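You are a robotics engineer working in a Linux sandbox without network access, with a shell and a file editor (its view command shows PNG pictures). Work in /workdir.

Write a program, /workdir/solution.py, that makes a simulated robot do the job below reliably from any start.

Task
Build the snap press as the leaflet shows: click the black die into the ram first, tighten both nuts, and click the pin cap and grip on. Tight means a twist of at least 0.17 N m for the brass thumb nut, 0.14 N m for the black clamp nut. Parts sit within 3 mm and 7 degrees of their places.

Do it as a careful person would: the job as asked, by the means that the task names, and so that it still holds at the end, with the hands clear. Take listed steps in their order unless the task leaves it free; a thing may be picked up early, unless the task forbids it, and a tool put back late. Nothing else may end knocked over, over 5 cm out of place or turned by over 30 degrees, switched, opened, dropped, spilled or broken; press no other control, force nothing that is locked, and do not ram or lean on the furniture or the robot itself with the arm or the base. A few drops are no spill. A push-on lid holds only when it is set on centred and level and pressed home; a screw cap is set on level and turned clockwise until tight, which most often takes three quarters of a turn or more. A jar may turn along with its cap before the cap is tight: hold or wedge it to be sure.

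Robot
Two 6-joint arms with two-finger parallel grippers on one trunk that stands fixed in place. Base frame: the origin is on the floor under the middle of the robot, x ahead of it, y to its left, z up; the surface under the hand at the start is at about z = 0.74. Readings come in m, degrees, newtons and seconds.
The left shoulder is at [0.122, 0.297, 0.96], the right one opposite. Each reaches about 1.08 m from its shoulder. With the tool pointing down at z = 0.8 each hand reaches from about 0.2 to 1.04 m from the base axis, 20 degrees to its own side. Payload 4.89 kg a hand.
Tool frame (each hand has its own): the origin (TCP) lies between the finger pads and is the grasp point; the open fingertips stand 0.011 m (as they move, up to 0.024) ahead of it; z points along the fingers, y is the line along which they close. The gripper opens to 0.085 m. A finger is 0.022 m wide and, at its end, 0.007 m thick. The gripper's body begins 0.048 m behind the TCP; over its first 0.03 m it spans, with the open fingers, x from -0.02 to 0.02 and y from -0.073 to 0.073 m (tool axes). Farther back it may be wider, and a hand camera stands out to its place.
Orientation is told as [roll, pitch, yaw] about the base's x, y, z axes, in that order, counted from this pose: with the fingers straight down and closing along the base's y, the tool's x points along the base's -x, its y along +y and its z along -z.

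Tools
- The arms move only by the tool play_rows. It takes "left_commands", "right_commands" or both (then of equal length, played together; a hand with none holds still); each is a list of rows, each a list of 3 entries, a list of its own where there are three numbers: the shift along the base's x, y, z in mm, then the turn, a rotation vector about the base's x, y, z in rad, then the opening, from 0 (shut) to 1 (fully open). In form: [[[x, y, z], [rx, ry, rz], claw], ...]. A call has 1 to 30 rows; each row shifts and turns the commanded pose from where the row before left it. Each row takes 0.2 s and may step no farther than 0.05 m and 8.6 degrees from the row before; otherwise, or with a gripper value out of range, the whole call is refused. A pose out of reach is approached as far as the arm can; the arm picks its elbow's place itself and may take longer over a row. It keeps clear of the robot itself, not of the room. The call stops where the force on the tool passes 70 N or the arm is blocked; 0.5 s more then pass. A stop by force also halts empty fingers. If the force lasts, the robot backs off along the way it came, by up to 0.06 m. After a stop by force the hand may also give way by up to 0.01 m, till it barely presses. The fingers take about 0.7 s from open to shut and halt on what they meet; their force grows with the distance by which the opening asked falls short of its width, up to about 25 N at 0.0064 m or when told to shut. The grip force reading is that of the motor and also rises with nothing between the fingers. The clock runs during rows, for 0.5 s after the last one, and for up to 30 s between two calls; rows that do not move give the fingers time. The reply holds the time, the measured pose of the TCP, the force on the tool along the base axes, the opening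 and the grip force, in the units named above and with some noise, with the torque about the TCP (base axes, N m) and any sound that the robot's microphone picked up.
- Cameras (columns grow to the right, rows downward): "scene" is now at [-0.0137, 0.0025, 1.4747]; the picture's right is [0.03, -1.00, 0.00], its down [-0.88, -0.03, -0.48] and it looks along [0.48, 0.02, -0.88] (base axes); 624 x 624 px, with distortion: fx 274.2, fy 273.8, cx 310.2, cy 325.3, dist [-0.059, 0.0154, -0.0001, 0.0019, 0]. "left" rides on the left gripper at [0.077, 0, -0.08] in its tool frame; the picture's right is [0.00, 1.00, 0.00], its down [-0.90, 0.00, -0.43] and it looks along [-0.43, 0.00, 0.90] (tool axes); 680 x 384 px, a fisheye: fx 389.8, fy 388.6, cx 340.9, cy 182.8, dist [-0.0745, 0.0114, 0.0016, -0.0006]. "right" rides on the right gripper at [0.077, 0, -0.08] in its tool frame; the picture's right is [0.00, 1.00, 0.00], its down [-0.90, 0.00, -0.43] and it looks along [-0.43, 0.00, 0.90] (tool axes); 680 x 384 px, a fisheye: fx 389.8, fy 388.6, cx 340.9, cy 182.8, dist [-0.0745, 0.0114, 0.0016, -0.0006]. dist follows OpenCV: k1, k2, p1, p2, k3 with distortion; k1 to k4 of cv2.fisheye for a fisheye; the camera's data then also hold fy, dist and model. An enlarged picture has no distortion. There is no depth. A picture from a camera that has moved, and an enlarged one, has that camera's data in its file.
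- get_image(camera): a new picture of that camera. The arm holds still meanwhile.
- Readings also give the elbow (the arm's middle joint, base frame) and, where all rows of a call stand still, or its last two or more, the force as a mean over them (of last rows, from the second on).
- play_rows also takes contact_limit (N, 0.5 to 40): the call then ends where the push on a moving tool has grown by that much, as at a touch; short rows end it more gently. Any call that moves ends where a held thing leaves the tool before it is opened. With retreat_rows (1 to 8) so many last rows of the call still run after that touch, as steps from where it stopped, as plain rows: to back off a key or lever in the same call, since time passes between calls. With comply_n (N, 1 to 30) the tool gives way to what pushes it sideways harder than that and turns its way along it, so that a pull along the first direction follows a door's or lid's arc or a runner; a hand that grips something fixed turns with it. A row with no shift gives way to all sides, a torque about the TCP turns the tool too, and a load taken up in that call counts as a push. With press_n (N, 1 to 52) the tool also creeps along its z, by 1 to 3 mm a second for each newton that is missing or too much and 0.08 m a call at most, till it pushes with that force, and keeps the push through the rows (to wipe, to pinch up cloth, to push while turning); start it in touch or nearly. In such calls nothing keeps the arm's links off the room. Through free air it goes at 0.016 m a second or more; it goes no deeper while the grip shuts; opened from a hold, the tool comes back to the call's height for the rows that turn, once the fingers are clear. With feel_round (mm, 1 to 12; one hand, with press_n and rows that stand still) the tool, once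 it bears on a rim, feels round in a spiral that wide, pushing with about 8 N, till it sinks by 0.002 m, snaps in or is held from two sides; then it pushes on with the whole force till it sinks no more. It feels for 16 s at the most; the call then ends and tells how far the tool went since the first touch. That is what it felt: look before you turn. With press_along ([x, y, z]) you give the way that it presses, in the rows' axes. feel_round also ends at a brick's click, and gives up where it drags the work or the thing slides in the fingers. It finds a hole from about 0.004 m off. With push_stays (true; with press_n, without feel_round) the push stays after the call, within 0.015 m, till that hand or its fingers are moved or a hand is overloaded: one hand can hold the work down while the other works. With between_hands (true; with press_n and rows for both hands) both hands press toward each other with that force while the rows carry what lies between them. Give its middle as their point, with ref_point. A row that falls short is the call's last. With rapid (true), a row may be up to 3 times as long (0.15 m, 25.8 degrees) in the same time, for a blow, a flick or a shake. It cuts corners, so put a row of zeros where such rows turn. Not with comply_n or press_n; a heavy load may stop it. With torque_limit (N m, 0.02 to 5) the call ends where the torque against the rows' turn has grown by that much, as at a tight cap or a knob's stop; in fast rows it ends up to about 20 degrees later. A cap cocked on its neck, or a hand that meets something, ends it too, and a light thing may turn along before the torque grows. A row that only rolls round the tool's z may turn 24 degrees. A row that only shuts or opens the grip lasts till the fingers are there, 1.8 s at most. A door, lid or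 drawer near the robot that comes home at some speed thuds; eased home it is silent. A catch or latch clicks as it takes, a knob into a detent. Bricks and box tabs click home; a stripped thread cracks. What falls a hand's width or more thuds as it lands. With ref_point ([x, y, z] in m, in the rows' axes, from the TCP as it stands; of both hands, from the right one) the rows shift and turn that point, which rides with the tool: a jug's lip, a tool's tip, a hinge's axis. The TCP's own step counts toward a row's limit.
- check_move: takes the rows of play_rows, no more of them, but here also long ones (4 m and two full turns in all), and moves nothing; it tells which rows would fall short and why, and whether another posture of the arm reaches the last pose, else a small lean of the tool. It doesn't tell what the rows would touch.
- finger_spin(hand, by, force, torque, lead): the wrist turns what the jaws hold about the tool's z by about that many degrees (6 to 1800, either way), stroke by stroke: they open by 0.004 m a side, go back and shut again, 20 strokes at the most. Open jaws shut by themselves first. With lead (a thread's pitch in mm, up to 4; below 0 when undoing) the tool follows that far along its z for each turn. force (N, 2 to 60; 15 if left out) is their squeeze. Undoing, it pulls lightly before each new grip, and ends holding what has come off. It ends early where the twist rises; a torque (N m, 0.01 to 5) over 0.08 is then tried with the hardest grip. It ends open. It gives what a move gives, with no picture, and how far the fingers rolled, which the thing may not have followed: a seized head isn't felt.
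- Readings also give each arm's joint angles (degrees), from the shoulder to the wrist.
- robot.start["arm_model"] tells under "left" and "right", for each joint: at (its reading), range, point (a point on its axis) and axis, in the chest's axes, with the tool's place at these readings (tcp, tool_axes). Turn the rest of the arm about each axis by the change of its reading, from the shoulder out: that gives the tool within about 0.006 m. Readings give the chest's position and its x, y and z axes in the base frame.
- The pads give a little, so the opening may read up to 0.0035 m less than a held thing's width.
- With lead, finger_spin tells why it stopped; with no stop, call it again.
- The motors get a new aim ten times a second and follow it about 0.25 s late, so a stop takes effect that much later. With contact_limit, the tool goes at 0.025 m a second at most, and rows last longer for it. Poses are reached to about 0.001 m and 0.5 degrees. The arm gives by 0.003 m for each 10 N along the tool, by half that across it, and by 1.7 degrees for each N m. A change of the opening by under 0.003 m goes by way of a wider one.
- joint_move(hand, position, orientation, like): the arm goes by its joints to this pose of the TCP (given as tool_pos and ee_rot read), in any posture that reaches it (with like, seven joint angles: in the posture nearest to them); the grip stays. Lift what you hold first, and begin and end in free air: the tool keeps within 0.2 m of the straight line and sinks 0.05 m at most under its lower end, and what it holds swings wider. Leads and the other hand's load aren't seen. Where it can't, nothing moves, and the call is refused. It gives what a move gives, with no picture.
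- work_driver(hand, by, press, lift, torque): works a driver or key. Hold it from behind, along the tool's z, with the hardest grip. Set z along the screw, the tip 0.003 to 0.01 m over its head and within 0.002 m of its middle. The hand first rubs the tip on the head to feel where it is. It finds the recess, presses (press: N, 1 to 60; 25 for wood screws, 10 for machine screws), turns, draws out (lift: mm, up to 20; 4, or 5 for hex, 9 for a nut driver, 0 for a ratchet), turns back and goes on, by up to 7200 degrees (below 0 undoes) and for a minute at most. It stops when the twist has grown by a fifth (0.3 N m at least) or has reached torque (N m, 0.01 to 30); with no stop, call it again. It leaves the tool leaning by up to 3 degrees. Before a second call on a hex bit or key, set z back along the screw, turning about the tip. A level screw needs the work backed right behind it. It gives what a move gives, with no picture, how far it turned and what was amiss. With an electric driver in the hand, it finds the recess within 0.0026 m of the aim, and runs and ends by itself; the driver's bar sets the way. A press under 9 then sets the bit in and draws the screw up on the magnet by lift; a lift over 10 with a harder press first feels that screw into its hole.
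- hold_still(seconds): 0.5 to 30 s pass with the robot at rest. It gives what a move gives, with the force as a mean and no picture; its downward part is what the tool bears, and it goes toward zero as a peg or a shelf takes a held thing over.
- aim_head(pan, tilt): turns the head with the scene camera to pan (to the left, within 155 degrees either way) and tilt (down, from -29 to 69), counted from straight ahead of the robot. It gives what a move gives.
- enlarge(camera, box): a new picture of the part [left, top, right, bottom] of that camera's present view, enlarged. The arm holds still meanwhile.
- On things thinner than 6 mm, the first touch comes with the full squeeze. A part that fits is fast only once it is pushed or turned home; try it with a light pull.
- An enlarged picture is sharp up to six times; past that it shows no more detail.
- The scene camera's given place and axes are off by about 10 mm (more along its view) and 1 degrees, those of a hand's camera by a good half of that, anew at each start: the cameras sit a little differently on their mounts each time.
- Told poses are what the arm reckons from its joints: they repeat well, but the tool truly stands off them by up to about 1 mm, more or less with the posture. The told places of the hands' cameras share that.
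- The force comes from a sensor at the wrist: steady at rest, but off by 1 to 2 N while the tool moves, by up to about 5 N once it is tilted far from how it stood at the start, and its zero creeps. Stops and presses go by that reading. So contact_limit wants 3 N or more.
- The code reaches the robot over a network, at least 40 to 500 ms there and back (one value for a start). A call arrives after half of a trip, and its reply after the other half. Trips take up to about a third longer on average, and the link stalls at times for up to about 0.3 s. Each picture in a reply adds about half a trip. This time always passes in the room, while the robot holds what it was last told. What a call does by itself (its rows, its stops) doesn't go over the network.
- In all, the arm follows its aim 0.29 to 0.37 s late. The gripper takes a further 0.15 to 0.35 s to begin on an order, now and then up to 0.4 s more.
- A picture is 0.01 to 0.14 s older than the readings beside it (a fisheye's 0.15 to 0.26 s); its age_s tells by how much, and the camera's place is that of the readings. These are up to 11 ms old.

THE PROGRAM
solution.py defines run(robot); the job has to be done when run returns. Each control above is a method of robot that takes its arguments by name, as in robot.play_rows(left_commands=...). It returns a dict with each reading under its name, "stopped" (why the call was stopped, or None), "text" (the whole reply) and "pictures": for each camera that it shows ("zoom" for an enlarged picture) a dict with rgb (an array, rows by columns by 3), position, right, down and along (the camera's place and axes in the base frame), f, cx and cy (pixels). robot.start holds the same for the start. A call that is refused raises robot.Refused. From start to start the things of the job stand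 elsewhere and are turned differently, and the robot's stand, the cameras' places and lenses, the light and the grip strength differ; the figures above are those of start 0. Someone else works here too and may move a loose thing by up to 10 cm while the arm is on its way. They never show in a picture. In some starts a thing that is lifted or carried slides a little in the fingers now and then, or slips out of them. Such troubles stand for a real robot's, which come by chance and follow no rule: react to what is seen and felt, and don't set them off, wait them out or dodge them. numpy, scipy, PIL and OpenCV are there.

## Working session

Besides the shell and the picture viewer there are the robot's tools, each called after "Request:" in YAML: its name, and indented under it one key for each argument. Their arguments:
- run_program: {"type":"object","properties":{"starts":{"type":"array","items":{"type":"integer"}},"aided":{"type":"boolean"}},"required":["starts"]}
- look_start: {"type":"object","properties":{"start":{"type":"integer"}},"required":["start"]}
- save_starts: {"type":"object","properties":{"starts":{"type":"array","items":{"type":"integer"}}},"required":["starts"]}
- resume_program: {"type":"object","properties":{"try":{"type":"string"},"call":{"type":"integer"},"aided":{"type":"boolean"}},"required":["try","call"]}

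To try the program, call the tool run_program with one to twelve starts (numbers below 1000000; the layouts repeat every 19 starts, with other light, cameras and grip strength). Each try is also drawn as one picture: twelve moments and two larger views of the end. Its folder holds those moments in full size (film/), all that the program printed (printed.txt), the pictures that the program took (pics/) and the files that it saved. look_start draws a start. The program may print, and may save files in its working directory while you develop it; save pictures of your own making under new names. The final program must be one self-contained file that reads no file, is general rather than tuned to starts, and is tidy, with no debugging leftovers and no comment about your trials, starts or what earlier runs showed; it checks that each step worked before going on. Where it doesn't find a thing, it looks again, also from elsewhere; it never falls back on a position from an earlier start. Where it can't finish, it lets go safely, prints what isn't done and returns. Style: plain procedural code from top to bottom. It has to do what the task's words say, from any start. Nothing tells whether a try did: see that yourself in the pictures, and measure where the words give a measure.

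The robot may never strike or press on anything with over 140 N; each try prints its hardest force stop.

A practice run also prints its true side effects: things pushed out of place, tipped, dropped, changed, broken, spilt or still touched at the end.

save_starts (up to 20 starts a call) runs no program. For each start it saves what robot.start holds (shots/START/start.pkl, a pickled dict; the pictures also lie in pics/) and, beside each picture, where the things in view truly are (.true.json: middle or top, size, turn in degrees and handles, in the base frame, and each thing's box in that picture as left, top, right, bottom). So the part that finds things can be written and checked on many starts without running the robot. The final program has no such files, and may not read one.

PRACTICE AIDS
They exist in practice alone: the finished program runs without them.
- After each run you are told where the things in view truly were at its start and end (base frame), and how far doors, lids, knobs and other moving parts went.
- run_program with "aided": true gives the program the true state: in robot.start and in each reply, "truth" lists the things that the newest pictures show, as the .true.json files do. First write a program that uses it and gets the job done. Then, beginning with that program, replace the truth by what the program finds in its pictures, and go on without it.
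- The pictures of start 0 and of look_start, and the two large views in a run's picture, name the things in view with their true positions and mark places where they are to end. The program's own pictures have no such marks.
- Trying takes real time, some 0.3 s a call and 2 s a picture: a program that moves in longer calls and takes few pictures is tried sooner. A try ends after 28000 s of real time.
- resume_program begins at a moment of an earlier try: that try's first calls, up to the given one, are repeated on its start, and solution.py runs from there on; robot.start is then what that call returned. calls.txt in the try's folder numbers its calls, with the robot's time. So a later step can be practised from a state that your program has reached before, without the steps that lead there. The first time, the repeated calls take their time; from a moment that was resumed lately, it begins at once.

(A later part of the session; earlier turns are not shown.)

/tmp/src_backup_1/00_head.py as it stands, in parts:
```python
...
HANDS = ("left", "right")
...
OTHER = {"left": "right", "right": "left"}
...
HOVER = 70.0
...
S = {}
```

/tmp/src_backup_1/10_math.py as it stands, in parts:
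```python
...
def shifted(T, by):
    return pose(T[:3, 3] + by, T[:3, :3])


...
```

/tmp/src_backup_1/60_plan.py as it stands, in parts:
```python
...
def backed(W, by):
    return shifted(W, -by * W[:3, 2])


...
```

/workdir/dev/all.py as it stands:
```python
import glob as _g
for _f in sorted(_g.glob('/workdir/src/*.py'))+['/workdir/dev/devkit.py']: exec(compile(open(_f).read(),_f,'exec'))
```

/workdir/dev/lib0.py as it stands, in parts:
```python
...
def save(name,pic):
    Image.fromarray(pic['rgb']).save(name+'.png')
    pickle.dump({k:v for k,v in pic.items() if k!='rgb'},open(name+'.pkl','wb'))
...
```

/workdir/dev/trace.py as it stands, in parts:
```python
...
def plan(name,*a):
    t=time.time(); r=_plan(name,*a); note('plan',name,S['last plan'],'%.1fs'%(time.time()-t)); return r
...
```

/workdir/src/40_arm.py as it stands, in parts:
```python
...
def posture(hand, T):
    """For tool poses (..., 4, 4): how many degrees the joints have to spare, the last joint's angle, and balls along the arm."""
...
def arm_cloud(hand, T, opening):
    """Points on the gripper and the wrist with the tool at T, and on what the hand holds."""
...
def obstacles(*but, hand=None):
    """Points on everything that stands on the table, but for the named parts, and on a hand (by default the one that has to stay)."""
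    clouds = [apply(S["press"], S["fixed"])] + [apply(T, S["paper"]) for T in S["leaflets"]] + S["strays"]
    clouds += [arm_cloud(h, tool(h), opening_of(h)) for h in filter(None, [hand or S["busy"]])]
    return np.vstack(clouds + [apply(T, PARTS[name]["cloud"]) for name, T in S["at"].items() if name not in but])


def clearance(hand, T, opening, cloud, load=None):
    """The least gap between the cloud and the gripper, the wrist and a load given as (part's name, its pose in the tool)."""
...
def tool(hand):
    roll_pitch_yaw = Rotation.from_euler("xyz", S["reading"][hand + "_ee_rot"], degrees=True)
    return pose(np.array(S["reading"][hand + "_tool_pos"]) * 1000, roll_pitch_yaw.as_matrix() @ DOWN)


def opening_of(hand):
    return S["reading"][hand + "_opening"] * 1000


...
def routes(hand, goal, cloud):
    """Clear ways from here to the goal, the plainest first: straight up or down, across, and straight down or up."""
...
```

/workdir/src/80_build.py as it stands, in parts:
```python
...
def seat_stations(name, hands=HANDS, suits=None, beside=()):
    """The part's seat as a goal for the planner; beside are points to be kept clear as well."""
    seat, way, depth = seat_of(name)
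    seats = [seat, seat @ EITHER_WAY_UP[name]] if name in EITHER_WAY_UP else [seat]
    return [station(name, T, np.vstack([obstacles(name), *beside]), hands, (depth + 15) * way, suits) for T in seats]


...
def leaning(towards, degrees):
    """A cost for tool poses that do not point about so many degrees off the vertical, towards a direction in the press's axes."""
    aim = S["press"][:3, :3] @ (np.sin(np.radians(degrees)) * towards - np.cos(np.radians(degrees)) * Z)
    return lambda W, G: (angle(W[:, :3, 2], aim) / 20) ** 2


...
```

Request:
run_program:
  starts: [3,8,12,0,1,4,10,6]

```text
start 3: the program did not end by itself; ended at 15 s after 16 calls; force stops 0; side effects: none; picture: runs/043_start3/film.png
truly, at the start (base frame, m): brass die middle [0.418, -0.193, 0.761], turned -65.0 degrees; edge guide middle [0.59, 0.311, 0.763], turned -151.0 degrees; press head middle [0.492, 0.198, 0.796], turned -99.0 degrees; return spring middle [0.499, 0.293, 0.763], turned 111.0 degrees; ram middle [0.265, 0.12, 0.776], turned 21.0 degrees; press lever middle [0.557, -0.282, 0.771], turned 0.0 degrees; pivot pin middle [0.457, -0.303, 0.767], turned -101.0 degrees; brass thumb nut middle [0.473, -0.499, 0.757], turned -143.0 degrees; black clamp nut middle [0.58, -0.449, 0.757], turned 45.0 degrees; black die middle [0.286, -0.182, 0.752], turned -150.0 degrees; lever grip middle [0.266, -0.254, 0.77], turned 109.0 degrees; pin cap middle [0.356, -0.136, 0.757], turned -94.0 degrees; snap press leaflet middle [0.733, -0.14, 0.873], turned -96.0 degrees; press frame middle [0.487, -0.1, 0.809], turned -90.0 degrees; snap press kit board middle [0.457, -0.1, 0.755], turned -90.0 degrees
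truly, at the end (base frame, m): brass die middle [0.418, -0.193, 0.761], turned -65.0 degrees; edge guide middle [0.59, 0.311, 0.763], turned -151.0 degrees; press head middle [0.492, 0.198, 0.796], turned -99.0 degrees; return spring middle [0.499, 0.293, 0.763], turned 111.0 degrees; ram middle [0.265, 0.12, 0.776], turned 21.0 degrees; press lever middle [0.557, -0.282, 0.771], turned 0.0 degrees; pivot pin middle [0.457, -0.303, 0.767], turned -101.0 degrees; brass thumb nut middle [0.473, -0.499, 0.757], turned -143.0 degrees; black clamp nut middle [0.58, -0.449, 0.757], turned 45.0 degrees; black die middle [0.286, -0.182, 0.752], turned -150.0 degrees; lever grip middle [0.266, -0.254, 0.77], turned 109.0 degrees; pin cap middle [0.356, -0.136, 0.757], turned -94.0 degrees

start 8: the program ran to its end; ended at 1232 s after 574 calls; force stops 0; side effects: none; picture: runs/043_start8/film.png
truly, at the start (base frame, m): brass die middle [0.456, 0.175, 0.761], turned 73.0 degrees; edge guide middle [0.621, 0.203, 0.763], turned 82.0 degrees; press head middle [0.389, 0.063, 0.796], turned 5.0 degrees; return spring middle [0.455, 0.113, 0.763], turned 91.0 degrees; ram middle [0.374, -0.039, 0.785], turned 45.0 degrees; press lever middle [0.607, -0.332, 0.771], turned 0.0 degrees; pivot pin middle [0.507, -0.353, 0.767], turned -103.0 degrees; brass thumb nut middle [0.439, -0.557, 0.757], turned 120.0 degrees; black clamp nut middle [0.522, -0.465, 0.757], turned 99.0 degrees; black die middle [0.378, -0.112, 0.761], turned -122.0 degrees; lever grip middle [0.429, -0.301, 0.779], turned -120.0 degrees; pin cap middle [0.329, -0.135, 0.748], turned 113.0 degrees; snap press leaflet middle [0.798, -0.137, 0.873], turned -88.0 degrees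; press frame middle [0.537, -0.15, 0.809], turned -90.0 degrees; snap press kit board middle [0.507, -0.15, 0.755], turned -90.0 degrees
truly, at the end (base frame, m): brass die middle [0.487, -0.149, 0.779], turned 44.0 degrees; edge guide middle [0.528, -0.15, 0.779], turned -90.0 degrees; press head middle [0.538, -0.149, 0.87], turned -90.0 degrees; return spring middle [0.487, -0.15, 0.871], turned 43.0 degrees; ram middle [0.487, -0.149, 0.859], turned 141.0 degrees; press lever middle [0.452, -0.149, 0.902], turned -90.0 degrees; pivot pin middle [0.524, -0.152, 0.905], turned -30.0 degrees; brass thumb nut middle [0.53, -0.191, 0.778], turned -175.0 degrees; black clamp nut middle [0.587, -0.149, 0.868], turned 77.0 degrees; black die middle [0.488, -0.149, 0.82], turned -57.0 degrees; lever grip middle [0.369, -0.15, 0.898], turned -90.0 degrees; pin cap middle [0.524, -0.126, 0.905], turned 1.0 degrees
The thumb nut takes a twist of 0.37 N m.
The clamp nut takes a twist of 0.35 N m.
The snap press is built.

start 12: the program ran to its end; ended at 1224 s after 568 calls; force stops 0; side effects: none; picture: runs/043_start12/film.png
truly, at the start (base frame, m): brass die middle [0.528, 0.069, 0.761], turned -43.0 degrees; edge guide middle [0.336, -0.008, 0.76], turned 119.0 degrees; press head middle [0.555, 0.212, 0.796], turned 124.0 degrees; return spring middle [0.509, 0.376, 0.763], turned 155.0 degrees; ram middle [0.616, 0.373, 0.785], turned 135.0 degrees; press lever middle [0.607, -0.232, 0.771], turned 0.0 degrees; pivot pin middle [0.507, -0.253, 0.767], turned -103.0 degrees; brass thumb nut middle [0.634, -0.359, 0.757], turned -168.0 degrees; black clamp nut middle [0.45, -0.289, 0.757], turned -152.0 degrees; black die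 middle [0.587, 0.309, 0.761], turned 136.0 degrees; lever grip middle [0.488, -0.414, 0.779], turned 157.0 degrees; pin cap middle [0.429, -0.428, 0.757], turned -21.0 degrees; press frame middle [0.537, -0.05, 0.809], turned -90.0 degrees; snap press leaflet middle [0.782, -0.08, 0.873], turned -91.0 degrees; snap press kit board middle [0.507, -0.05, 0.755], turned -90.0 degrees
truly, at the end (base frame, m): brass die middle [0.489, -0.048, 0.779], turned -46.0 degrees; edge guide middle [0.529, -0.049, 0.779], turned -91.0 degrees; press head middle [0.539, -0.049, 0.87], turned -90.0 degrees; return spring middle [0.488, -0.048, 0.871], turned 102.0 degrees; ram middle [0.488, -0.049, 0.859], turned 55.0 degrees; press lever middle [0.453, -0.049, 0.902], turned -90.0 degrees; pivot pin middle [0.525, -0.052, 0.905], turned -179.0 degrees; brass thumb nut middle [0.531, -0.091, 0.778], turned -108.0 degrees; black clamp nut middle [0.588, -0.049, 0.868], turned -57.0 degrees; black die middle [0.489, -0.049, 0.82], turned 63.0 degrees; lever grip middle [0.37, -0.048, 0.898], turned -83.0 degrees; pin cap middle [0.525, -0.026, 0.905], turned 180.0 degrees
LOST thumb nut 14.4
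The thumb nut takes a twist of 0.39 N m.
The clamp nut takes a twist of 0.37 N m.
LOST ram with die 7.2
LOST cap 10.3
The snap press is built.

start 0: the program ran to its end; ended at 119 s after 60 calls; force stops 0; side effects: none; picture: runs/043_start0/film.png
truly, at the start (base frame, m): brass die middle [0.364, 0.365, 0.761], turned -71.0 degrees; edge guide middle [0.243, 0.252, 0.76], turned 70.0 degrees; press head middle [0.45, 0.092, 0.796], turned -89.0 degrees; return spring middle [0.412, 0.3, 0.763], turned -34.0 degrees; ram middle [0.375, 0.215, 0.785], turned -57.0 degrees; press lever middle [0.507, -0.232, 0.771], turned 0.0 degrees; pivot pin middle [0.407, -0.253, 0.767], turned -102.0 degrees; brass thumb nut middle [0.222, -0.019, 0.749], turned -101.0 degrees; black clamp nut middle [0.274, -0.227, 0.757], turned 47.0 degrees; black die middle [0.447, 0.361, 0.761], turned -169.0 degrees; lever grip middle [0.428, -0.386, 0.779], turned 121.0 degrees; pin cap middle [0.288, -0.036, 0.757], turned 54.0 degrees; snap press leaflet middle [0.707, -0.088, 0.873], turned -102.0 degrees; press frame middle [0.437, -0.05, 0.809], turned -90.0 degrees; snap press kit board middle [0.407, -0.05, 0.755], turned -90.0 degrees
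truly, at the end (base frame, m): brass die middle [0.364, 0.365, 0.761], turned -71.0 degrees; edge guide middle [0.243, 0.252, 0.76], turned 70.0 degrees; press head middle [0.45, 0.092, 0.796], turned -89.0 degrees; return spring middle [0.412, 0.3, 0.763], turned -34.0 degrees; ram middle [0.375, 0.215, 0.785], turned -57.0 degrees; press lever middle [0.507, -0.232, 0.771], turned 0.0 degrees; pivot pin middle [0.407, -0.253, 0.767], turned -102.0 degrees; brass thumb nut middle [0.222, -0.019, 0.749], turned -101.0 degrees; black clamp nut middle [0.274, -0.227, 0.757], turned 47.0 degrees; black die middle [0.447, 0.361, 0.761], turned -169.0 degrees; lever grip middle [0.428, -0.386, 0.779], turned 121.0 degrees; pin cap middle [0.288, -0.036, 0.757], turned 54.0 degrees
TROUBLE 49 the right hand finds no clear way
TROUBLE 53 the right hand finds no clear way
TROUBLE 57 the right hand finds no clear way
Not done: click the black die into the ram; put the brass die in the anvil; lay the edge guide over the studs; screw the thumb nut on; tighten the thumb nut; put the head on the column; screw the clamp nut on; tighten the clamp nut; stand the spring on the head; put the ram through the spring; pin the lever to the head; click the cap on the pin; click the grip on the lever.

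start 1: the program ran to its end; ended at 126 s after 60 calls; force stops 0; side effects: none; picture: runs/043_start1/film.png
truly, at the start (base frame, m): brass die middle [0.558, 0.378, 0.761], turned -156.0 degrees; edge guide middle [0.533, 0.138, 0.763], turned 45.0 degrees; press head middle [0.68, 0.265, 0.793], turned -133.0 degrees; return spring middle [0.456, 0.314, 0.763], turned -83.0 degrees; ram middle [0.465, 0.239, 0.785], turned 61.0 degrees; press lever middle [0.607, -0.232, 0.771], turned 0.0 degrees; pivot pin middle [0.507, -0.253, 0.767], turned -101.0 degrees; brass thumb nut middle [0.333, -0.405, 0.749], turned -124.0 degrees; black clamp nut middle [0.608, -0.355, 0.757], turned -21.0 degrees; black die middle [0.386, 0.344, 0.761], turned -14.0 degrees; lever grip middle [0.325, -0.304, 0.77], turned 0.0 degrees; pin cap middle [0.554, -0.265, 0.757], turned 138.0 degrees; press frame middle [0.537, -0.05, 0.809], turned -90.0 degrees; snap press kit board middle [0.507, -0.05, 0.755], turned -90.0 degrees; snap press leaflet middle [0.795, -0.05, 0.873], turned -86.0 degrees
truly, at the end (base frame, m): brass die middle [0.558, 0.378, 0.761], turned -156.0 degrees; edge guide middle [0.533, 0.138, 0.763], turned 45.0 degrees; press head middle [0.68, 0.265, 0.793], turned -133.0 degrees; return spring middle [0.456, 0.314, 0.763], turned -83.0 degrees; ram middle [0.465, 0.239, 0.785], turned 61.0 degrees; press lever middle [0.607, -0.232, 0.771], turned 0.0 degrees; pivot pin middle [0.507, -0.253, 0.767], turned -101.0 degrees; brass thumb nut middle [0.333, -0.405, 0.749], turned -124.0 degrees; black clamp nut middle [0.608, -0.355, 0.757], turned -21.0 degrees; black die middle [0.386, 0.344, 0.761], turned -14.0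 degrees; lever grip middle [0.325, -0.304, 0.77], turned 0.0 degrees; pin cap middle [0.554, -0.265, 0.757], turned 138.0 degrees
TROUBLE 49 the right hand finds no clear way
TROUBLE 53 the right hand finds no clear way
TROUBLE 57 the right hand finds no clear way
Not done: click the black die into the ram; put the brass die in the anvil; lay the edge guide over the studs; screw the thumb nut on; tighten the thumb nut; put the head on the column; screw the clamp nut on; tighten the clamp nut; stand the spring on the head; put the ram through the spring; pin the lever to the head; click the cap on the pin; click the grip on the lever.

start 4: the program ran to its end; ended at 1256 s after 607 calls; force stops 0; side effects: none; picture: runs/043_start4/film.png
truly, at the start (base frame, m): brass die middle [0.538, 0.204, 0.761], turned -179.0 degrees; edge guide middle [0.725, 0.266, 0.759], turned 113.0 degrees; press head middle [0.496, 0.405, 0.793], turned 73.0 degrees; return spring middle [0.719, 0.087, 0.751], turned -89.0 degrees; ram middle [0.65, 0.068, 0.785], turned 24.0 degrees; press lever middle [0.657, -0.232, 0.771], turned 0.0 degrees; pivot pin middle [0.557, -0.253, 0.767], turned -103.0 degrees; brass thumb nut middle [0.601, 0.079, 0.757], turned -10.0 degrees; black clamp nut middle [0.499, -0.421, 0.757], turned -89.0 degrees; black die middle [0.398, -0.054, 0.747], turned -90.0 degrees; lever grip middle [0.512, -0.151, 0.779], turned 60.0 degrees; pin cap middle [0.463, -0.033, 0.757], turned 110.0 degrees; press frame middle [0.587, -0.05, 0.809], turned -90.0 degrees; snap press leaflet middle [0.841, -0.071, 0.873], turned -91.0 degrees; snap press kit board middle [0.557, -0.05, 0.755], turned -90.0 degrees
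truly, at the end (base frame, m): brass die middle [0.538, -0.049, 0.779], turned 164.0 degrees; edge guide middle [0.578, -0.049, 0.779], turned -90.0 degrees; press head middle [0.588, -0.049, 0.87], turned -90.0 degrees; return spring middle [0.536, -0.049, 0.871], turned 106.0 degrees; ram middle [0.537, -0.048, 0.859], turned -90.0 degrees; press lever middle [0.502, -0.049, 0.902], turned -90.0 degrees; pivot pin middle [0.574, -0.052, 0.905], turned -178.0 degrees; brass thumb nut middle [0.581, -0.091, 0.778], turned -40.0 degrees; black clamp nut middle [0.638, -0.049, 0.868], turned -15.0 degrees; black die middle [0.538, -0.048, 0.82], turned 105.0 degrees; lever grip middle [0.42, -0.05, 0.898], turned 91.0 degrees; pin cap middle [0.574, -0.026, 0.905], turned 0.0 degrees
The thumb nut takes a twist of 0.38 N m.
The clamp nut takes a twist of 0.32 N m.
TROUBLE 490 the left hand finds no clear way
The snap press is built.

start 10: the program ran to its end; ended at 245 s after 123 calls; force stops 0; side effects: none; picture: runs/043_start10/film.png
truly, at the start (base frame, m): brass die middle [0.393, -0.081, 0.761], turned 148.0 degrees; edge guide middle [0.448, 0.4, 0.76], turned 22.0 degrees; press head middle [0.387, 0.223, 0.796], turned -105.0 degrees; return spring middle [0.69, 0.24, 0.754], turned -132.0 degrees; ram middle [0.594, 0.427, 0.751], turned 178.0 degrees; press lever middle [0.607, -0.232, 0.771], turned 0.0 degrees; pivot pin middle [0.507, -0.253, 0.767], turned -103.0 degrees; brass thumb nut middle [0.331, -0.185, 0.749], turned -38.0 degrees; black clamp nut middle [0.665, -0.523, 0.749], turned 138.0 degrees; black die middle [0.311, 0.325, 0.748], turned 125.0 degrees; lever grip middle [0.445, -0.46, 0.779],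 turned -158.0 degrees; pin cap middle [0.536, -0.201, 0.757], turned -164.0 degrees; press frame middle [0.537, -0.05, 0.809], turned -90.0 degrees; snap press kit board middle [0.507, -0.05, 0.755], turned -90.0 degrees; snap press leaflet middle [0.82, -0.019, 0.873], turned -91.0 degrees
truly, at the end (base frame, m): brass die middle [0.487, -0.05, 0.779], turned 161.0 degrees; edge guide middle [0.448, 0.4, 0.76], turned 22.0 degrees; press head middle [0.387, 0.223, 0.796], turned -105.0 degrees; return spring middle [0.69, 0.24, 0.754], turned -132.0 degrees; ram middle [0.427, -0.195, 0.785], turned 68.0 degrees; press lever middle [0.607, -0.232, 0.771], turned 0.0 degrees; pivot pin middle [0.507, -0.253, 0.767], turned -104.0 degrees; brass thumb nut middle [0.331, -0.185, 0.749], turned -38.0 degrees; black clamp nut middle [0.665, -0.523, 0.749], turned 138.0 degrees; black die middle [0.427, -0.195, 0.825], turned 91.0 degrees; lever grip middle [0.445, -0.46, 0.779], turned -158.0 degrees; pin cap middle [0.536, -0.201, 0.757], turned -164.0 degrees
TROUBLE 112 the right hand finds no clear way
TROUBLE 116 the right hand finds no clear way
TROUBLE 120 the right hand finds no clear way
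Not done: lay the edge guide over the studs; screw the thumb nut on; tighten the thumb nut; put the head on the column; screw the clamp nut on; tighten the clamp nut; stand the spring on the head; put the ram through the spring; pin the lever to the head; click the cap on the pin; click the grip on the lever.

start 6: the program ran to its end; ended at 193 s after 105 calls; force stops 0; side effects: none; picture: runs/043_start6/film.png
truly, at the start (base frame, m): brass die middle [0.253, -0.014, 0.752], turned 80.0 degrees; edge guide middle [0.359, 0.448, 0.763], turned 126.0 degrees; press head middle [0.426, 0.195, 0.796], turned -135.0 degrees; return spring middle [0.311, 0.111, 0.763], turned -162.0 degrees; ram middle [0.218, 0.248, 0.776], turned 157.0 degrees; press lever middle [0.507, -0.132, 0.771], turned 0.0 degrees; pivot pin middle [0.407, -0.153, 0.767], turned -103.0 degrees; brass thumb nut middle [0.437, -0.071, 0.757], turned 138.0 degrees; black clamp nut middle [0.412, -0.278, 0.757], turned 58.0 degrees; black die middle [0.506, 0.346, 0.761], turned -86.0 degrees; lever grip middle [0.447, -0.41, 0.752], turned 179.0 degrees; pin cap middle [0.313, -0.216, 0.757], turned 139.0 degrees; snap press leaflet middle [0.717, 0.063, 0.873], turned -100.0 degrees; press frame middle [0.437, 0.05, 0.809], turned -90.0 degrees
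truly, at the end (base frame, m): brass die middle [0.253, -0.014, 0.752], turned 80.0 degrees; edge guide middle [0.359, 0.448, 0.763], turned 126.0 degrees; press head middle [0.426, 0.195, 0.796], turned -136.0 degrees; return spring middle [0.311, 0.111, 0.763], turned -162.0 degrees; ram middle [0.218, 0.248, 0.776], turned 157.0 degrees; press lever middle [0.507, -0.132, 0.771], turned 0.0 degrees; pivot pin middle [0.407, -0.153, 0.767], turned -103.0 degrees; brass thumb nut middle [0.437, -0.071, 0.757], turned 138.0 degrees; black clamp nut middle [0.412, -0.278, 0.757], turned 58.0 degrees; black die middle [0.322, -0.174, 0.757], turned -167.0 degrees; lever grip middle [0.447, -0.41, 0.752], turned 179.0 degrees; pin cap middle [0.313, -0.216, 0.757], turned 139.0 degrees
TROUBLE 69 the right hand finds no clear way
TROUBLE 98 the left hand finds no clear way
TROUBLE 102 the left hand finds no clear way
Not done: click the black die into the ram; put the brass die in the anvil; lay the edge guide over the studs; screw the thumb nut on; tighten the thumb nut; put the head on the column; screw the clamp nut on; tighten the clamp nut; stand the spring on the head; put the ram through the spring; pin the lever to the head; click the cap on the pin; click the grip on the lever.
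```

```bash
cd /workdir; cat /tmp/mon.txt | awk '{printf "%s:%s:%s ", $1,$2,$3}'; echo; ls runs/043_start3; cat runs/043_start3/printed.txt | tail; tail -3 runs/043_start3/calls.txt | cut -c1-200; for s in 0 1; do echo "== $s"; head -24 runs/043_start$s/log.txt | cut -c1-260; done
```

```text
20:44:05:279:0.00 20:45:05:239:0.00 20:46:05:2056:2.44 20:47:05:2763:4.28 20:48:05:2070:2.04 20:49:05:1495:1.32 20:50:05:1072:0.53 20:51:05:1048:0.25 20:52:05:1049:0.20 20:53:05:1058:0.07 20:54:05:1053:0.02 20:55:05:1052:0.01 20:56:05:1054:0.00 20:57:05:1046:0.00 20:58:05:1040:0.00 20:59:05:1038:0.00 21:00:05:1038:0.05 21:01:05:1043:0.12 21:02:05:1103:0.21 21:03:05:1097:0.69 21:04:05:1070:0.56 21:05:05:1079:0.40 21:06:05:1076:0.28 21:07:05:1082:0.30 21:08:05:1072:0.11 21:09:05:1073:0.04 21:10:05:844:0.05 21:11:05:499:0.08 21:12:05:486:0.03 21:13:05:325:0.10 21:14:05:501:0.17 
calls.txt
film
film.png
pics
printed.txt
solution.py
v1.pkl
v1.png
v2.pkl
v2.png
v3.pkl
v3.png
v4.pkl
v4.png
v5.pkl
v5.png
v6.pkl
v6.png
v7.pkl
v7.png
v8.pkl
v8.png
14 13.7 s enlarge
15 14.0 s enlarge
16 14.3 s enlarge
== 0
  [47 79s] == 0 find the kit True
  [47 79s] plan black die (0.8, [('right', 0), ('right', 0)]) 6.6s
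TROUBLE 49 the right hand finds no clear way
Traceback (most recent call last):
  File "solution.py", line 2132, in attempt
    try: action(); return True
         ~~~~~~^^
  File "solution.py", line 1871, in click_die
    hand = install("black die", click_in)
  File "solution.py", line 1705, in install
    hand, W = bring(name, goals or (lambda: seat_stations(name)))
              ~~~~~^^^^^^^^^^^^^^^^^^^^^^^^^^^^^^^^^^^^^^^^^^^^^^
  File "solution.py", line 1577, in bring
    if take(hand, name, g, W):
       ~~~~^^^^^^^^^^^^^^^^^^
  File "solution.py", line 1509, in take
    if not seize(hand, name, g, W):
           ~~~~~^^^^^^^^^^^^^^^^^^
  File "solution.py", line 1483, in seize
    go(hand, backed(W, HOVER))
    ~~^^^^^^^^^^^^^^^^^^^^^^^^
  File "solution.py", line 807, in go
    raise RuntimeError(f"the {hand} hand finds no clear way")
RuntimeError: the right hand finds no clear way
== 1
  [47 88s] == 0 find the kit True
  [47 88s] plan black die (0.7, [('right', 0), ('right', 0)]) 4.5s
TROUBLE 49 the right hand finds no clear way
Traceback (most recent call last):
  File "solution.py", line 2132, in attempt
    try: action(); return True
         ~~~~~~^^
  File "solution.py", line 1871, in click_die
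    hand = install("black die", click_in)
  File "solution.py", line 1705, in install
    hand, W = bring(name, goals or (lambda: seat_stations(name)))
              ~~~~~^^^^^^^^^^^^^^^^^^^^^^^^^^^^^^^^^^^^^^^^^^^^^^
  File "solution.py", line 1577, in bring
    if take(hand, name, g, W):
       ~~~~^^^^^^^^^^^^^^^^^^
  File "solution.py", line 1509, in take
    if not seize(hand, name, g, W):
           ~~~~~^^^^^^^^^^^^^^^^^^
  File "solution.py", line 1483, in seize
    go(hand, backed(W, HOVER))
    ~~^^^^^^^^^^^^^^^^^^^^^^^^
  File "solution.py", line 807, in go
    raise RuntimeError(f"the {hand} hand finds no clear way")
RuntimeError: the right hand finds no clear way
```

View /workdir/runs/043_start0/film.png

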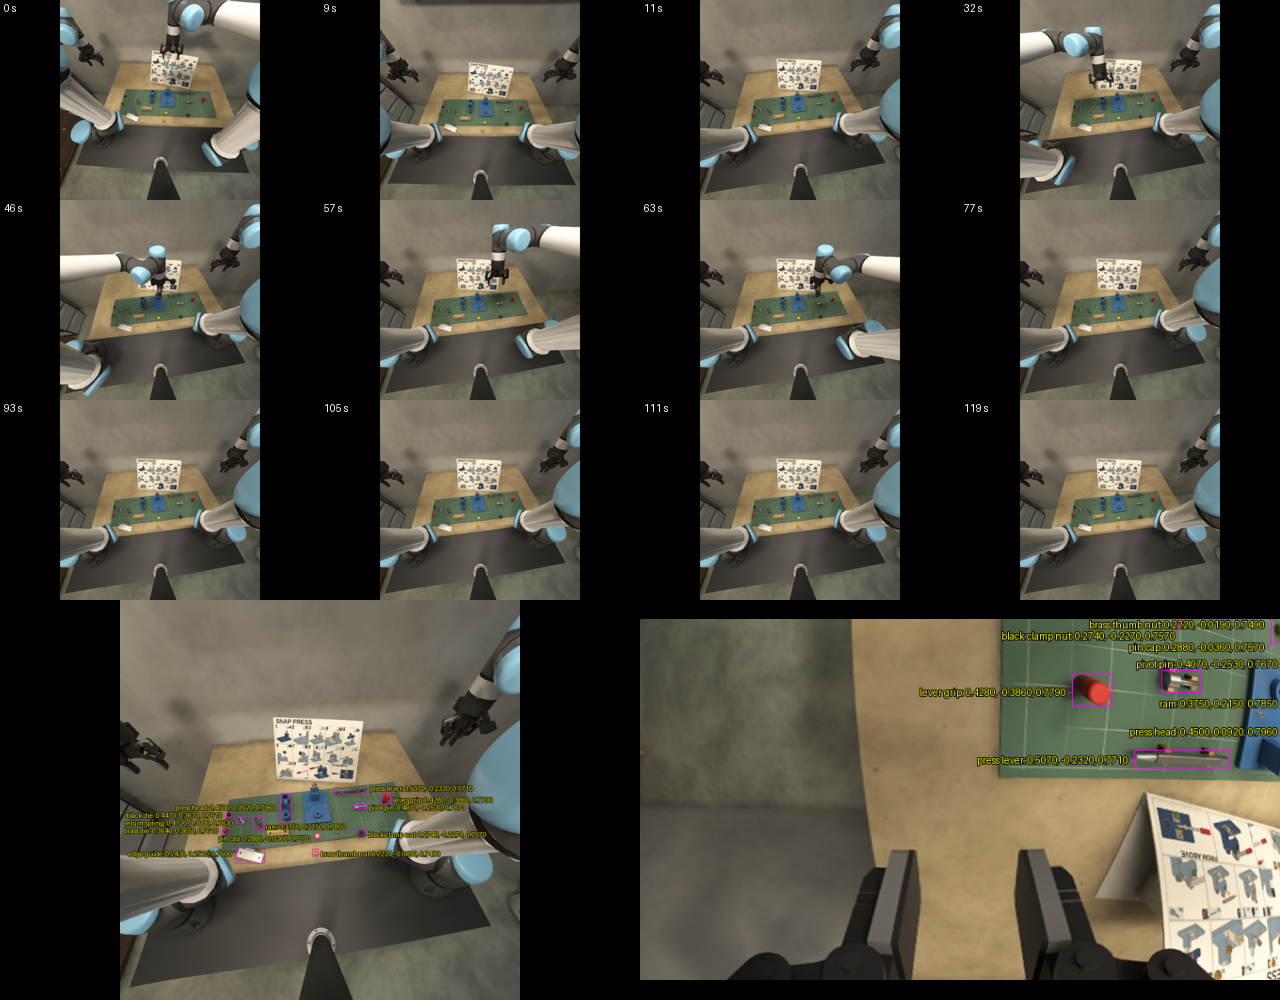

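```bash
cd /workdir; dmesg 2>/dev/null | tail -5 | cut -c1-200; for s in 10 6; do echo "== $s"; grep -v '^  File\|^    \|^Traceback\|^Runtime' runs/043_start$s/log.txt | grep 'plan\|TROUBLE\|loose\|==' | cut -c1-200; done; grep -B12 -A28 TROUBLE runs/043_start4/log.txt | grep -v '^    ' | cut -c1-220
```

```text
== 10
  [47 91s] == 0 find the kit True
  [47 91s] plan ram (3.7, [('left', 50), ('left', 45)]) 0.0s
  [50 99s] loose ram v17 l 1.06 moved 2.7 [ 1.95 -0.48 -0.04] at [ 57.99 440.65   4.78] tilt 94.7
  [69 135s] loose ram v20 l 0.98 moved 2.5 [ 1.31 -1.74  0.02] at [-111.24 -145.18    0.24] tilt 0.1
  [69 135s] plan black die (5.5, [('left', 45), ('left', 45)]) 0.7s
  [72 142s] loose black die v21 l 1.10 moved 1.5 [ 1.3   0.15 -0.02] at [-235.6   368.73   -1.51] tilt 90.0
  [81 158s] loose ram v24 l 0.94 moved 0.3 [-0.31 -0.05  0.01] at [-111.55 -145.22    0.24] tilt 0.1
  [89 174s] == 1 click the black die into the ram True
  [89 174s] plan brass die (1.5, [('left', 0), ('left', 0)]) 5.7s
  [92 183s] loose brass die v26 l 1.20 moved 0.9 [-0.88 -0.06  0.04] at [-144.74  -31.22    0.05] tilt 0.0
  [108 211s] == 2 put the brass die in the anvil True
  [108 211s] plan edge guide (1.1, [('right', 8), ('right', 15)]) 0.0s
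TROUBLE 112 the right hand finds no clear way
  [114 227s] plan edge guide (1.1, [('right', 8), ('right', 15)]) 0.0s
TROUBLE 116 the right hand finds no clear way
  [118 236s] plan edge guide (1.1, [('right', 8), ('right', 15)]) 0.0s
TROUBLE 120 the right hand finds no clear way
  [123 245s] == 3 lay the edge guide over the studs False
== 6
  [47 84s] == 0 find the kit True
  [47 84s] plan black die (1.0, [('right', 15), ('right', 15)]) 3.5s
  [51 98s] loose black die v17 l 1.10 moved 3.1 [ 2.24 -2.08 -0.03] at [ 71.51 294.09  -0.03] tilt 0.0
TROUBLE 69 the right hand finds no clear way
  [82 142s] loose black die v20 l 1.05 moved 0.3 [-0.26 -0.12  0.02] at [-131.04 -160.17   -0.05] tilt 0.0
  [84 149s] plan black die (0.9, [('right', 0), ('right', 0)]) 3.1s
  [87 158s] loose black die v21 l 1.07 moved 0.2 [-0.11 -0.11  0.03] at [-131.14 -160.28   -0.02] tilt 0.0
  [94 167s] loose black die v23 l 0.95 moved 85.3 [ 15.96 -67.11  -7.97] at [-118.79 -212.31    7.5 ] tilt 90.0
  [94 167s] plan black die (6.1, [('left', 45), ('left', 45)]) 0.4s
TROUBLE 98 the left hand finds no clear way
  [100 184s] plan black die (6.1, [('left', 45), ('left', 45)]) 0.4s
TROUBLE 102 the left hand finds no clear way
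  [105 193s] == 1 click the black die into the ram False
  [447 983s] loose pin v83 l 1.18 moved 1.1 [-0.82  0.53  0.46] at [ -30.77 -175.46   18.49] tilt 90.0
  [452 990s] in hand pin v84 l 0.72 mid [-17.67   0.14   9.66] d [0.24 0.14 0.2 ] [-0.04 -0.22  0.04] op 7.6 Fz -0.7 tool [-0.69 -0.28 -0.41]
  [455 995s] in hand pin v85 l 0.61 mid [-17.25  -0.01   9.89] d [ 0.43 -0.15  0.24] [ 0.07  0.19 -0.07] op 7.6 Fz -0.6 tool [ 0.06 -0.26  0.2 ]
  [464 1008s] loose pin v86 l 1.00 moved 1.8 [-0.19 -1.68 -0.53] at [-156.57 -299.33    3.54] tilt 80.3
  [464 1008s] plan pin (3.0, [('right', 5), ('right', 15)]) 0.4s
  [464 1008s] plan cap (7.9, [('right', 0), ('right', 0), ('left', 45), ('left', 45)]) 1.0s
  [467 1014s] loose cap v87 l 1.27 moved 1.8 [ 0.76 -1.57  0.09] at [-123.22   15.46    0.1 ] tilt 0.0
  [472 1021s] in hand cap v88 l 1.13 mid [-0.69 -1.32 18.93] d [-0.36 -1.32  0.2 ] [-0.12 -0.59 -0.  ] op 20.0 Fz -0.7 tool [ 0.2   0.41 -0.02]
  [475 1027s] in hand cap v89 l 1.19 mid [-0.74 -1.43 18.93] d [-0.05 -0.11  0.  ] [-0.04 -0.35 -0.  ] op 20.0 Fz 0.0 tool [ 0.18  0.21 -0.1 ]
  [485 1042s] loose cap v90 l 1.25 moved 1.0 [-0.81 -0.28  0.42] at [-12.62 296.52   0.11] tilt 0.0
  [485 1042s] plan cap (4.2, [('left', 45), ('left', 45)]) 0.1s
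  [485 1042s] plan lever (4.5, [('left', 0), ('left', 1)]) 3.2s
TROUBLE 490 the left hand finds no clear way
Traceback (most recent call last):
  File "solution.py", line 2132, in attempt
  File "solution.py", line 1924, in hinge_lever
  File "solution.py", line 1705, in install
  File "solution.py", line 1577, in bring
  File "solution.py", line 1509, in take
  File "solution.py", line 1483, in seize
  File "solution.py", line 807, in go
RuntimeError: the left hand finds no clear way
  [492 1062s] plan pin (3.0, [('right', 5), ('right', 15)]) 0.4s
  [492 1062s] plan cap (4.2, [('left', 45), ('left', 45)]) 0.1s
  [492 1062s] plan lever (4.5, [('left', 0), ('left', 1)]) 3.2s
  [496 1076s] loose lever v91 l 1.24 moved 0.7 [-0.36 -0.32 -0.41] at [  69.69 -110.32   21.66] tilt 0.1
  [501 1083s] in hand lever v92 l 1.22 mid [-31.6    0.11  26.22] d [-0.24  0.11  0.18] [ 0.04 -0.44 -0.01] op 12.0 Fz -2.8 tool [-0.12  0.53  0.08]
  [501 1083s] vantage lever [ 70.07 -44.9   34.89] tool z [ 0.  0. -1.] x [-1. -0. -0.]
```

```bash
cd /workdir; grep -h check_move runs/043_start{0,1,4,6,10}/log.txt | cut -c1-330 | head -20; sed -n 1,200p runs/043_start6/log.txt | grep -v '^  File\|^    \|^Traceback\|^Runtime' | cut -c1-230 | head -40; grep -A3 'in \(install\|bring\|seize\|carry\)' runs/043_start6/log.txt | head -24
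```

```text
  [57 106s] check_move all short: row 12, 13, 14 (row 12: the arm would meet the other arm; short by 0.009 m and 1.0 degrees; no clear posture reaches the last pose from here; it does with the tool turned by [12.0, 8.0, 3.0] degrees about the base axes)
  [58 106s] check_move all short: row 12, 13, 14 (row 12: the arm would meet the other arm; short by 0.015 m and 1.0 degrees; no clear posture reaches the last pose from here; it does with the tool turned by [12.0, 8.0, 3.0] degrees about the base axes)
  [59 106s] check_move t: row 13, 14, 15, 17, 18 (row 13: the arm would meet the other arm; short by 0.013 m and 1.0 degrees; no clear posture reaches the last pose from here; it does with the tool turned by [12.0, 8.0, 3.0] degrees about the base axes)
  [61 110s] check_move ld fall short: row 8, 9, 10 (row 8: the arm would meet the other arm; short by 0.01 m and 1.0 degrees; no clear posture reaches the last pose from here; it does with the tool turned by [12.0, 8.0, 3.0] degrees about the base axes)
  [62 110s] check_move t: row 10, 11, 12, 14, 15 (row 10: the arm would meet the other arm; short by 0.006 m and 1.0 degrees; no clear posture reaches the last pose from here; it does with the tool turned by [12.0, 8.0, 3.0] degrees about the base axes)
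  [63 110s] check_move t: row 12, 13, 15, 16, 17 (row 12: the arm would meet the other arm; short by 0.029 m and 3.0 degrees; no clear posture reaches the last pose from here; it does with the tool turned by [12.0, 8.0, 3.0] degrees about the base axes)
  [67 120s] check_move t: row 20, 21, 22, 23, 24 (row 20: the arm would meet the other arm; short by 0.046 m and 0.0 degrees; no clear posture reaches the last pose from here; it does with the tool turned by [12.0, 8.0, 3.0] degrees about the base axes)
  [68 120s] check_move t: row 20, 21, 22, 23, 24 (row 20: the arm would meet the other arm; short by 0.022 m and 0.0 degrees; no clear posture reaches the last pose from here; it does with the tool turned by [12.0, 8.0, 3.0] degrees about the base axes)
  [69 120s] check_move t: row 20, 21, 22, 23, 24 (row 20: the arm would meet the other arm; short by 0.025 m and 0.0 degrees; no clear posture reaches the last pose from here; it does with the tool turned by [12.0, 8.0, 3.0] degrees about the base axes)
  [47 84s] == 0 find the kit True
  [47 84s] plan black die (1.0, [('right', 15), ('right', 15)]) 3.5s
  [51 98s] loose black die v17 l 1.10 moved 3.1 [ 2.24 -2.08 -0.03] at [ 71.51 294.09  -0.03] tilt 0.0
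  [56 106s] in hand black die v18 l 1.13 mid [-0.01 -0.77 19.18] d [-0.17 -0.77 -0.16] [-0.01  0.23  0.  ] op 14.8 Fz -0.1 tool [0.28 0.08 0.01]
  [56 106s] vantage black die [0. 0. 0.] tool z [ 0.05  0.26 -0.96] x [-0.19 -0.95 -0.27]
  [57 106s] check_move all short: row 12, 13, 14 (row 12: the arm would meet the other arm; short by 0.009 m and 1.0 degrees; no clear posture reaches the last pose from here; it does with the tool turned by [12.0, 8.0, 3.0] degre
  [58 106s] check_move all short: row 12, 13, 14 (row 12: the arm would meet the other arm; short by 0.015 m and 1.0 degrees; no clear posture reaches the last pose from here; it does with the tool turned by [12.0, 8.0, 3.0] degre
  [59 106s] check_move t: row 13, 14, 15, 17, 18 (row 13: the arm would meet the other arm; short by 0.013 m and 1.0 degrees; no clear posture reaches the last pose from here; it does with the tool turned by [12.0, 8.0, 3.0] degre
  [61 110s] check_move ld fall short: row 8, 9, 10 (row 8: the arm would meet the other arm; short by 0.01 m and 1.0 degrees; no clear posture reaches the last pose from here; it does with the tool turned by [12.0, 8.0, 3.0] degre
  [62 110s] check_move t: row 10, 11, 12, 14, 15 (row 10: the arm would meet the other arm; short by 0.006 m and 1.0 degrees; no clear posture reaches the last pose from here; it does with the tool turned by [12.0, 8.0, 3.0] degre
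  [63 110s] check_move t: row 12, 13, 15, 16, 17 (row 12: the arm would meet the other arm; short by 0.029 m and 3.0 degrees; no clear posture reaches the last pose from here; it does with the tool turned by [12.0, 8.0, 3.0] degre
  [67 120s] check_move t: row 20, 21, 22, 23, 24 (row 20: the arm would meet the other arm; short by 0.046 m and 0.0 degrees; no clear posture reaches the last pose from here; it does with the tool turned by [12.0, 8.0, 3.0] degre
  [68 120s] check_move t: row 20, 21, 22, 23, 24 (row 20: the arm would meet the other arm; short by 0.022 m and 0.0 degrees; no clear posture reaches the last pose from here; it does with the tool turned by [12.0, 8.0, 3.0] degre
  [69 120s] check_move t: row 20, 21, 22, 23, 24 (row 20: the arm would meet the other arm; short by 0.025 m and 0.0 degrees; no clear posture reaches the last pose from here; it does with the tool turned by [12.0, 8.0, 3.0] degre
TROUBLE 69 the right hand finds no clear way
  [72 126s] in hand black die v19 l 1.16 mid [ 0.04 -0.87 19.21] d [ 0.05 -0.1   0.03] [-0.12  0.04  0.03] op 14.8 Fz -0.0 tool [0.46 0.03 0.08]
  [82 142s] loose black die v20 l 1.05 moved 0.3 [-0.26 -0.12  0.02] at [-131.04 -160.17   -0.05] tilt 0.0
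  [84 149s] plan black die (0.9, [('right', 0), ('right', 0)]) 3.1s
  [87 158s] loose black die v21 l 1.07 moved 0.2 [-0.11 -0.11  0.03] at [-131.14 -160.28   -0.02] tilt 0.0
  [94 167s] loose black die v23 l 0.95 moved 85.3 [ 15.96 -67.11  -7.97] at [-118.79 -212.31    7.5 ] tilt 90.0
  [94 167s] plan black die (6.1, [('left', 45), ('left', 45)]) 0.4s
TROUBLE 98 the left hand finds no clear way
  [100 184s] plan black die (6.1, [('left', 45), ('left', 45)]) 0.4s
TROUBLE 102 the left hand finds no clear way
  [105 193s] == 1 click the black die into the ram False
  File "solution.py", line 1712, in install
    if not carry(hand, look):
           ~~~~~^^^^^^^^^^^^
  File "solution.py", line 1524, in carry
    go(hand, W)
    ~~^^^^^^^^^
  File "solution.py", line 807, in go
--
  File "solution.py", line 1705, in install
    hand, W = bring(name, goals or (lambda: seat_stations(name)))
              ~~~~~^^^^^^^^^^^^^^^^^^^^^^^^^^^^^^^^^^^^^^^^^^^^^^
  File "solution.py", line 1577, in bring
    if take(hand, name, g, W):
       ~~~~^^^^^^^^^^^^^^^^^^
  File "solution.py", line 1509, in take
--
  File "solution.py", line 1483, in seize
    go(hand, backed(W, HOVER))
    ~~^^^^^^^^^^^^^^^^^^^^^^^^
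  File "solution.py", line 807, in go
--
  File "solution.py", line 1705, in install
    hand, W = bring(name, goals or (lambda: seat_stations(name)))
              ~~~~~^^^^^^^^^^^^^^^^^^^^^^^^^^^^^^^^^^^^^^^^^^^^^^
```

```bash
cd /workdir; cat > /tmp/d1.py <<'EOF'
exec(open('dev/all.py').read())
import sys
def load(p):
    S.clear(); S.update(pickle.load(open(p,'rb')))
def why(hand,goal):
    cloud=obstacles(hand=OTHER[hand]); start=S['aim'][hand]; op=max(S['claw'][hand],opening_of(hand))
    print(' start',start[:3,3],start[:3,2],start[:3,0],'post',posture(hand,start)[:2],'clear %.1f'%clearance(hand,start,op,cloud,S['held'][hand]))
    print(' goal',goal[:3,3],goal[:3,2],goal[:3,0],'post',posture(hand,goal)[:2],'clear %.1f'%clearance(hand,goal,op,cloud,S['held'][hand]), 'w/o other %.1f'%clearance(hand,goal,op,obstacles(),S['held'][hand]))
    print(' other',tool(OTHER[hand])[:3,3],'routes',len(list(zip(range(3),routes(hand,goal,cloud)))))
load('runs/043_start4/trouble490.state')
pin_goals = lambda: seat_stations("pin", ["right"], leaning(Y, 40))
W = plan('pin',pin_goals(),HANDS,True)[3]
room = [arm_cloud("right", shifted(W, -back * S["press"][:3, 1]), 45) for back in (0, 50)]
h,g,W,_,_=plan('lever',seat_stations("lever", ["left"], leaning(X, 20), room),HANDS); why(h,backed(W,HOVER))
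for p,n in (('runs/043_start6/trouble98.state','black die'),('runs/043_start0/trouble49.state','black die'),('runs/043_start10/trouble112.state','edge guide')):
    load(p); print(p); h,g,W,_,_=plan(n,seat_stations(n),HANDS); print(h); why(h,backed(W,HOVER))
EOF
/usr/bin/time -v python3 /tmp/d1.py 2>&1 | grep -v '^\s[A-Z]' ; sed -n 83,96p runs/043_start6/calls.txt | cut -c1-150; grep -n 'LOST' runs/043_start6/printed.txt; cat > /tmp/m.py <<'EOF'
import resource
exec(open('dev/all.py').read())
print('after import',resource.getrusage(0).ru_maxrss/1000)
EOF
python3 /tmp/m.py
```

```text
bash: line 179: /usr/bin/time: No such file or directory
83 142.9 s check_move
84 148.6 s play_rows
85 152.5 s check_move
86 158.2 s play_rows
87 158.5 s enlarge
88 160.3 s play_rows
89 162.3 s play_rows
90 164.2 s play_rows
91 165.7 s play_rows
92 167.4 s play_rows
93 167.7 s enlarge
94 168.3 s enlarge
95 169.7 s check_move
96 175.4 s play_rows
after import 107.72
```

```bash
cd /workdir; python3 - <<'EOF'
from PIL import Image
import glob,pickle,numpy as np
fs=sorted(glob.glob('shots/*/pics/*scene.png'),key=lambda f:int(f.split('/')[1]))[:12]
W=Image.new('RGB',(4*390,3*390))
for k,f in enumerate(fs): W.paste(Image.open(f).convert('RGB').resize((390,390)),(390*(k%4),390*(k//4)))
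W.save('pics/a.png')
P=np.array([[pickle.load(open(f,'rb'))[h+'_tool_pos'] for h in('left','right')] for f in glob.glob('shots/*/start.pkl')])
print(len(P),P.min(0),P.max(0))
EOF
```

```text
19 [[ 0.5018  0.0742  1.0011]
 [ 0.5175 -0.4811  1.0008]] [[ 0.6914  0.5202  1.107 ]
 [ 0.6764 -0.0477  1.0977]]
```

View /workdir/pics/a.png

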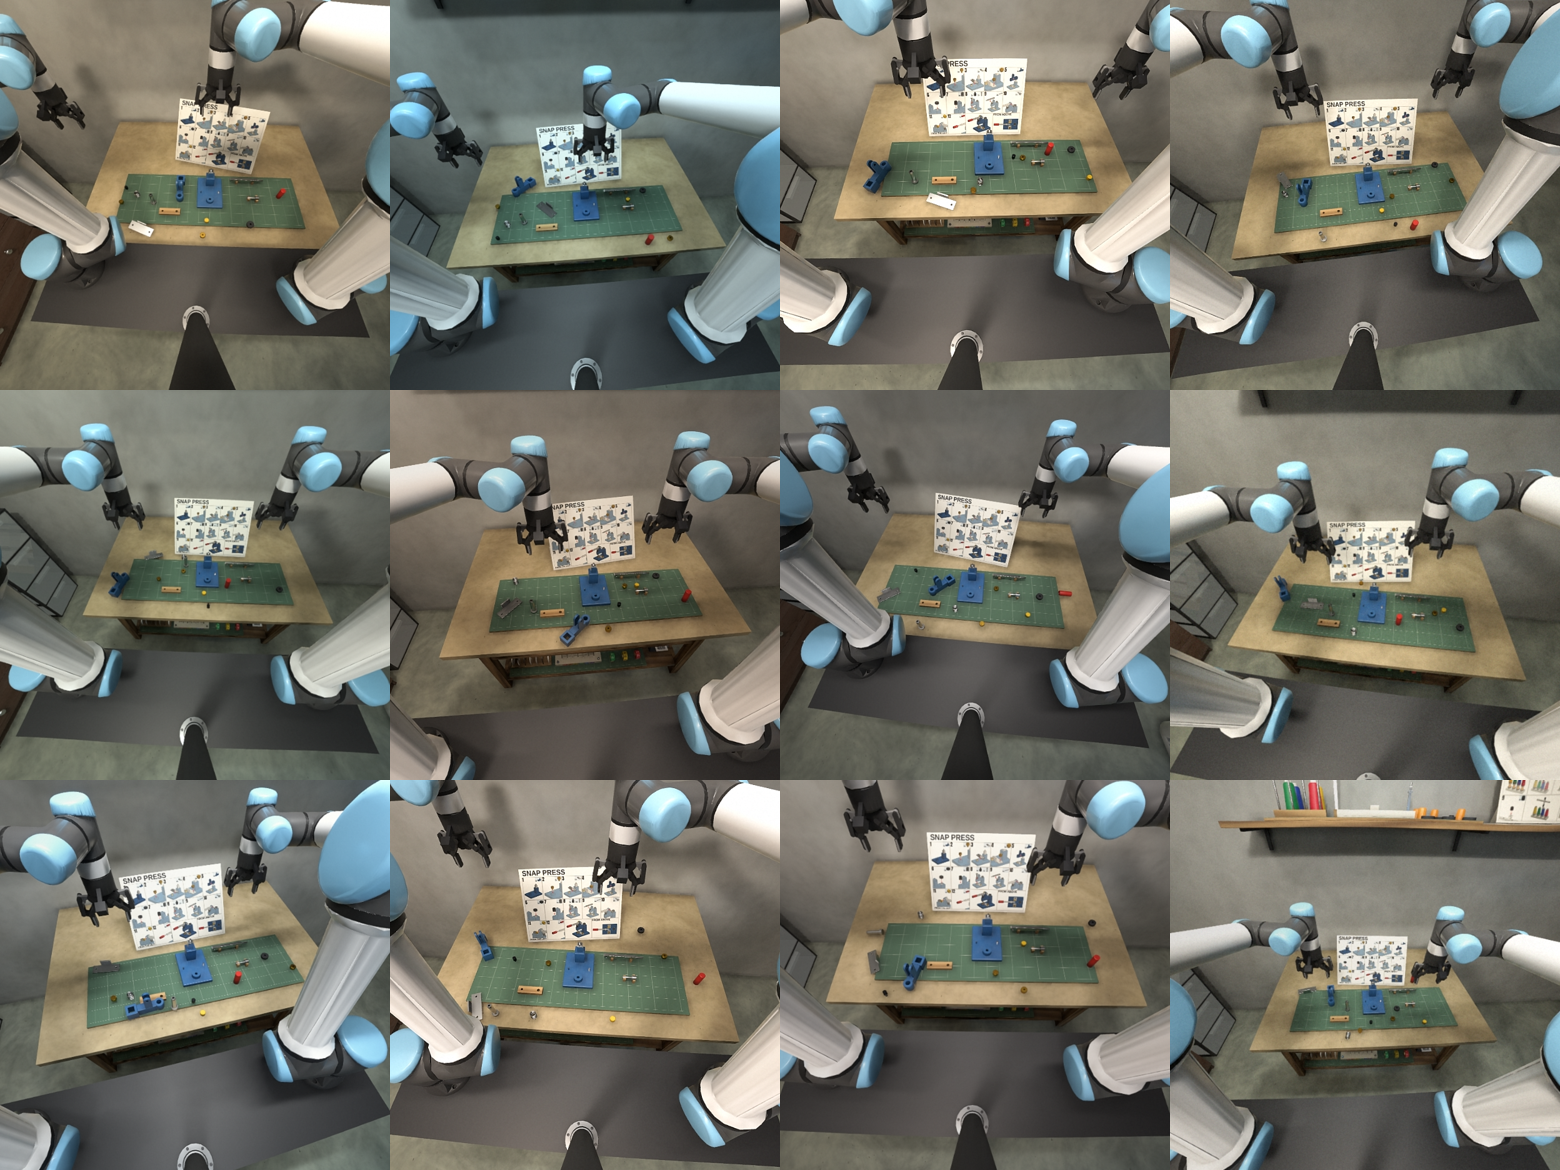

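```bash
cd /workdir; python3 /tmp/d1.py
```

```text
 start [ 440.1  299.8 1088.9] [-0.  0. -1.] [-1.   -0.01  0.  ] post (np.float64(44.41963567771498), np.float64(-1.7343109620030757)) clear 99.0
 goal [ 657.12 -255.87  865.91] [ 0. -0. -1.] [ 0. -1.  0.] post (np.float64(3.244217605746094), np.float64(130.19900820139398)) clear 99.9 w/o other 99.9
 other [ 439.3 -520.2 1088.5] routes 0
runs/043_start6/trouble98.state
left
 start [ 440.4  299.8 1088.9] [-0.  0. -1.] [-1.  0.  0.] post (np.float64(44.50641668817454), np.float64(-2.099074974862364)) clear 99.0
 goal [ 335.95 -238.79  826.09] [-0.15  0.69 -0.71] [-0.15  0.69  0.71] post (np.float64(1.4913029863009406), np.float64(-12.376958085549084)) clear 36.8 w/o other 36.8
 other [ 439.4 -469.6 1088.6] routes 0
runs/043_start0/trouble49.state
right
 start [ 440.  -299.5 1089.7] [ 0.01  0.   -1.  ] [-1.    0.   -0.01] post (np.float64(44.101364174998906), np.float64(-1.9158130654916423)) clear 99.0
 goal [445.18 360.73 854.31] [ 0.  0. -1.] [-0.48 -0.88 -0.  ] post (np.float64(22.204984698723663), np.float64(-6.257695715034077)) clear -11.7 w/o other 99.0
 other [ 440.1  470.7 1088.8] routes 0
runs/043_start10/trouble112.state
right
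 start [ 440.3 -300.2 1089.5] [ 0. -0. -1.] [-1.  0. -0.] post (np.float64(44.276045097663555), np.float64(-2.1024573772245425)) clear 99.0
 goal [455.36 370.57 847.96] [-0.06  0.12 -0.99] [ 0.36 -0.92 -0.13] post (np.float64(24.74179494972045), np.float64(-58.43662058846789)) clear 11.3 w/o other 50.8
 other [ 439.9  470.5 1088.8] routes 0
```

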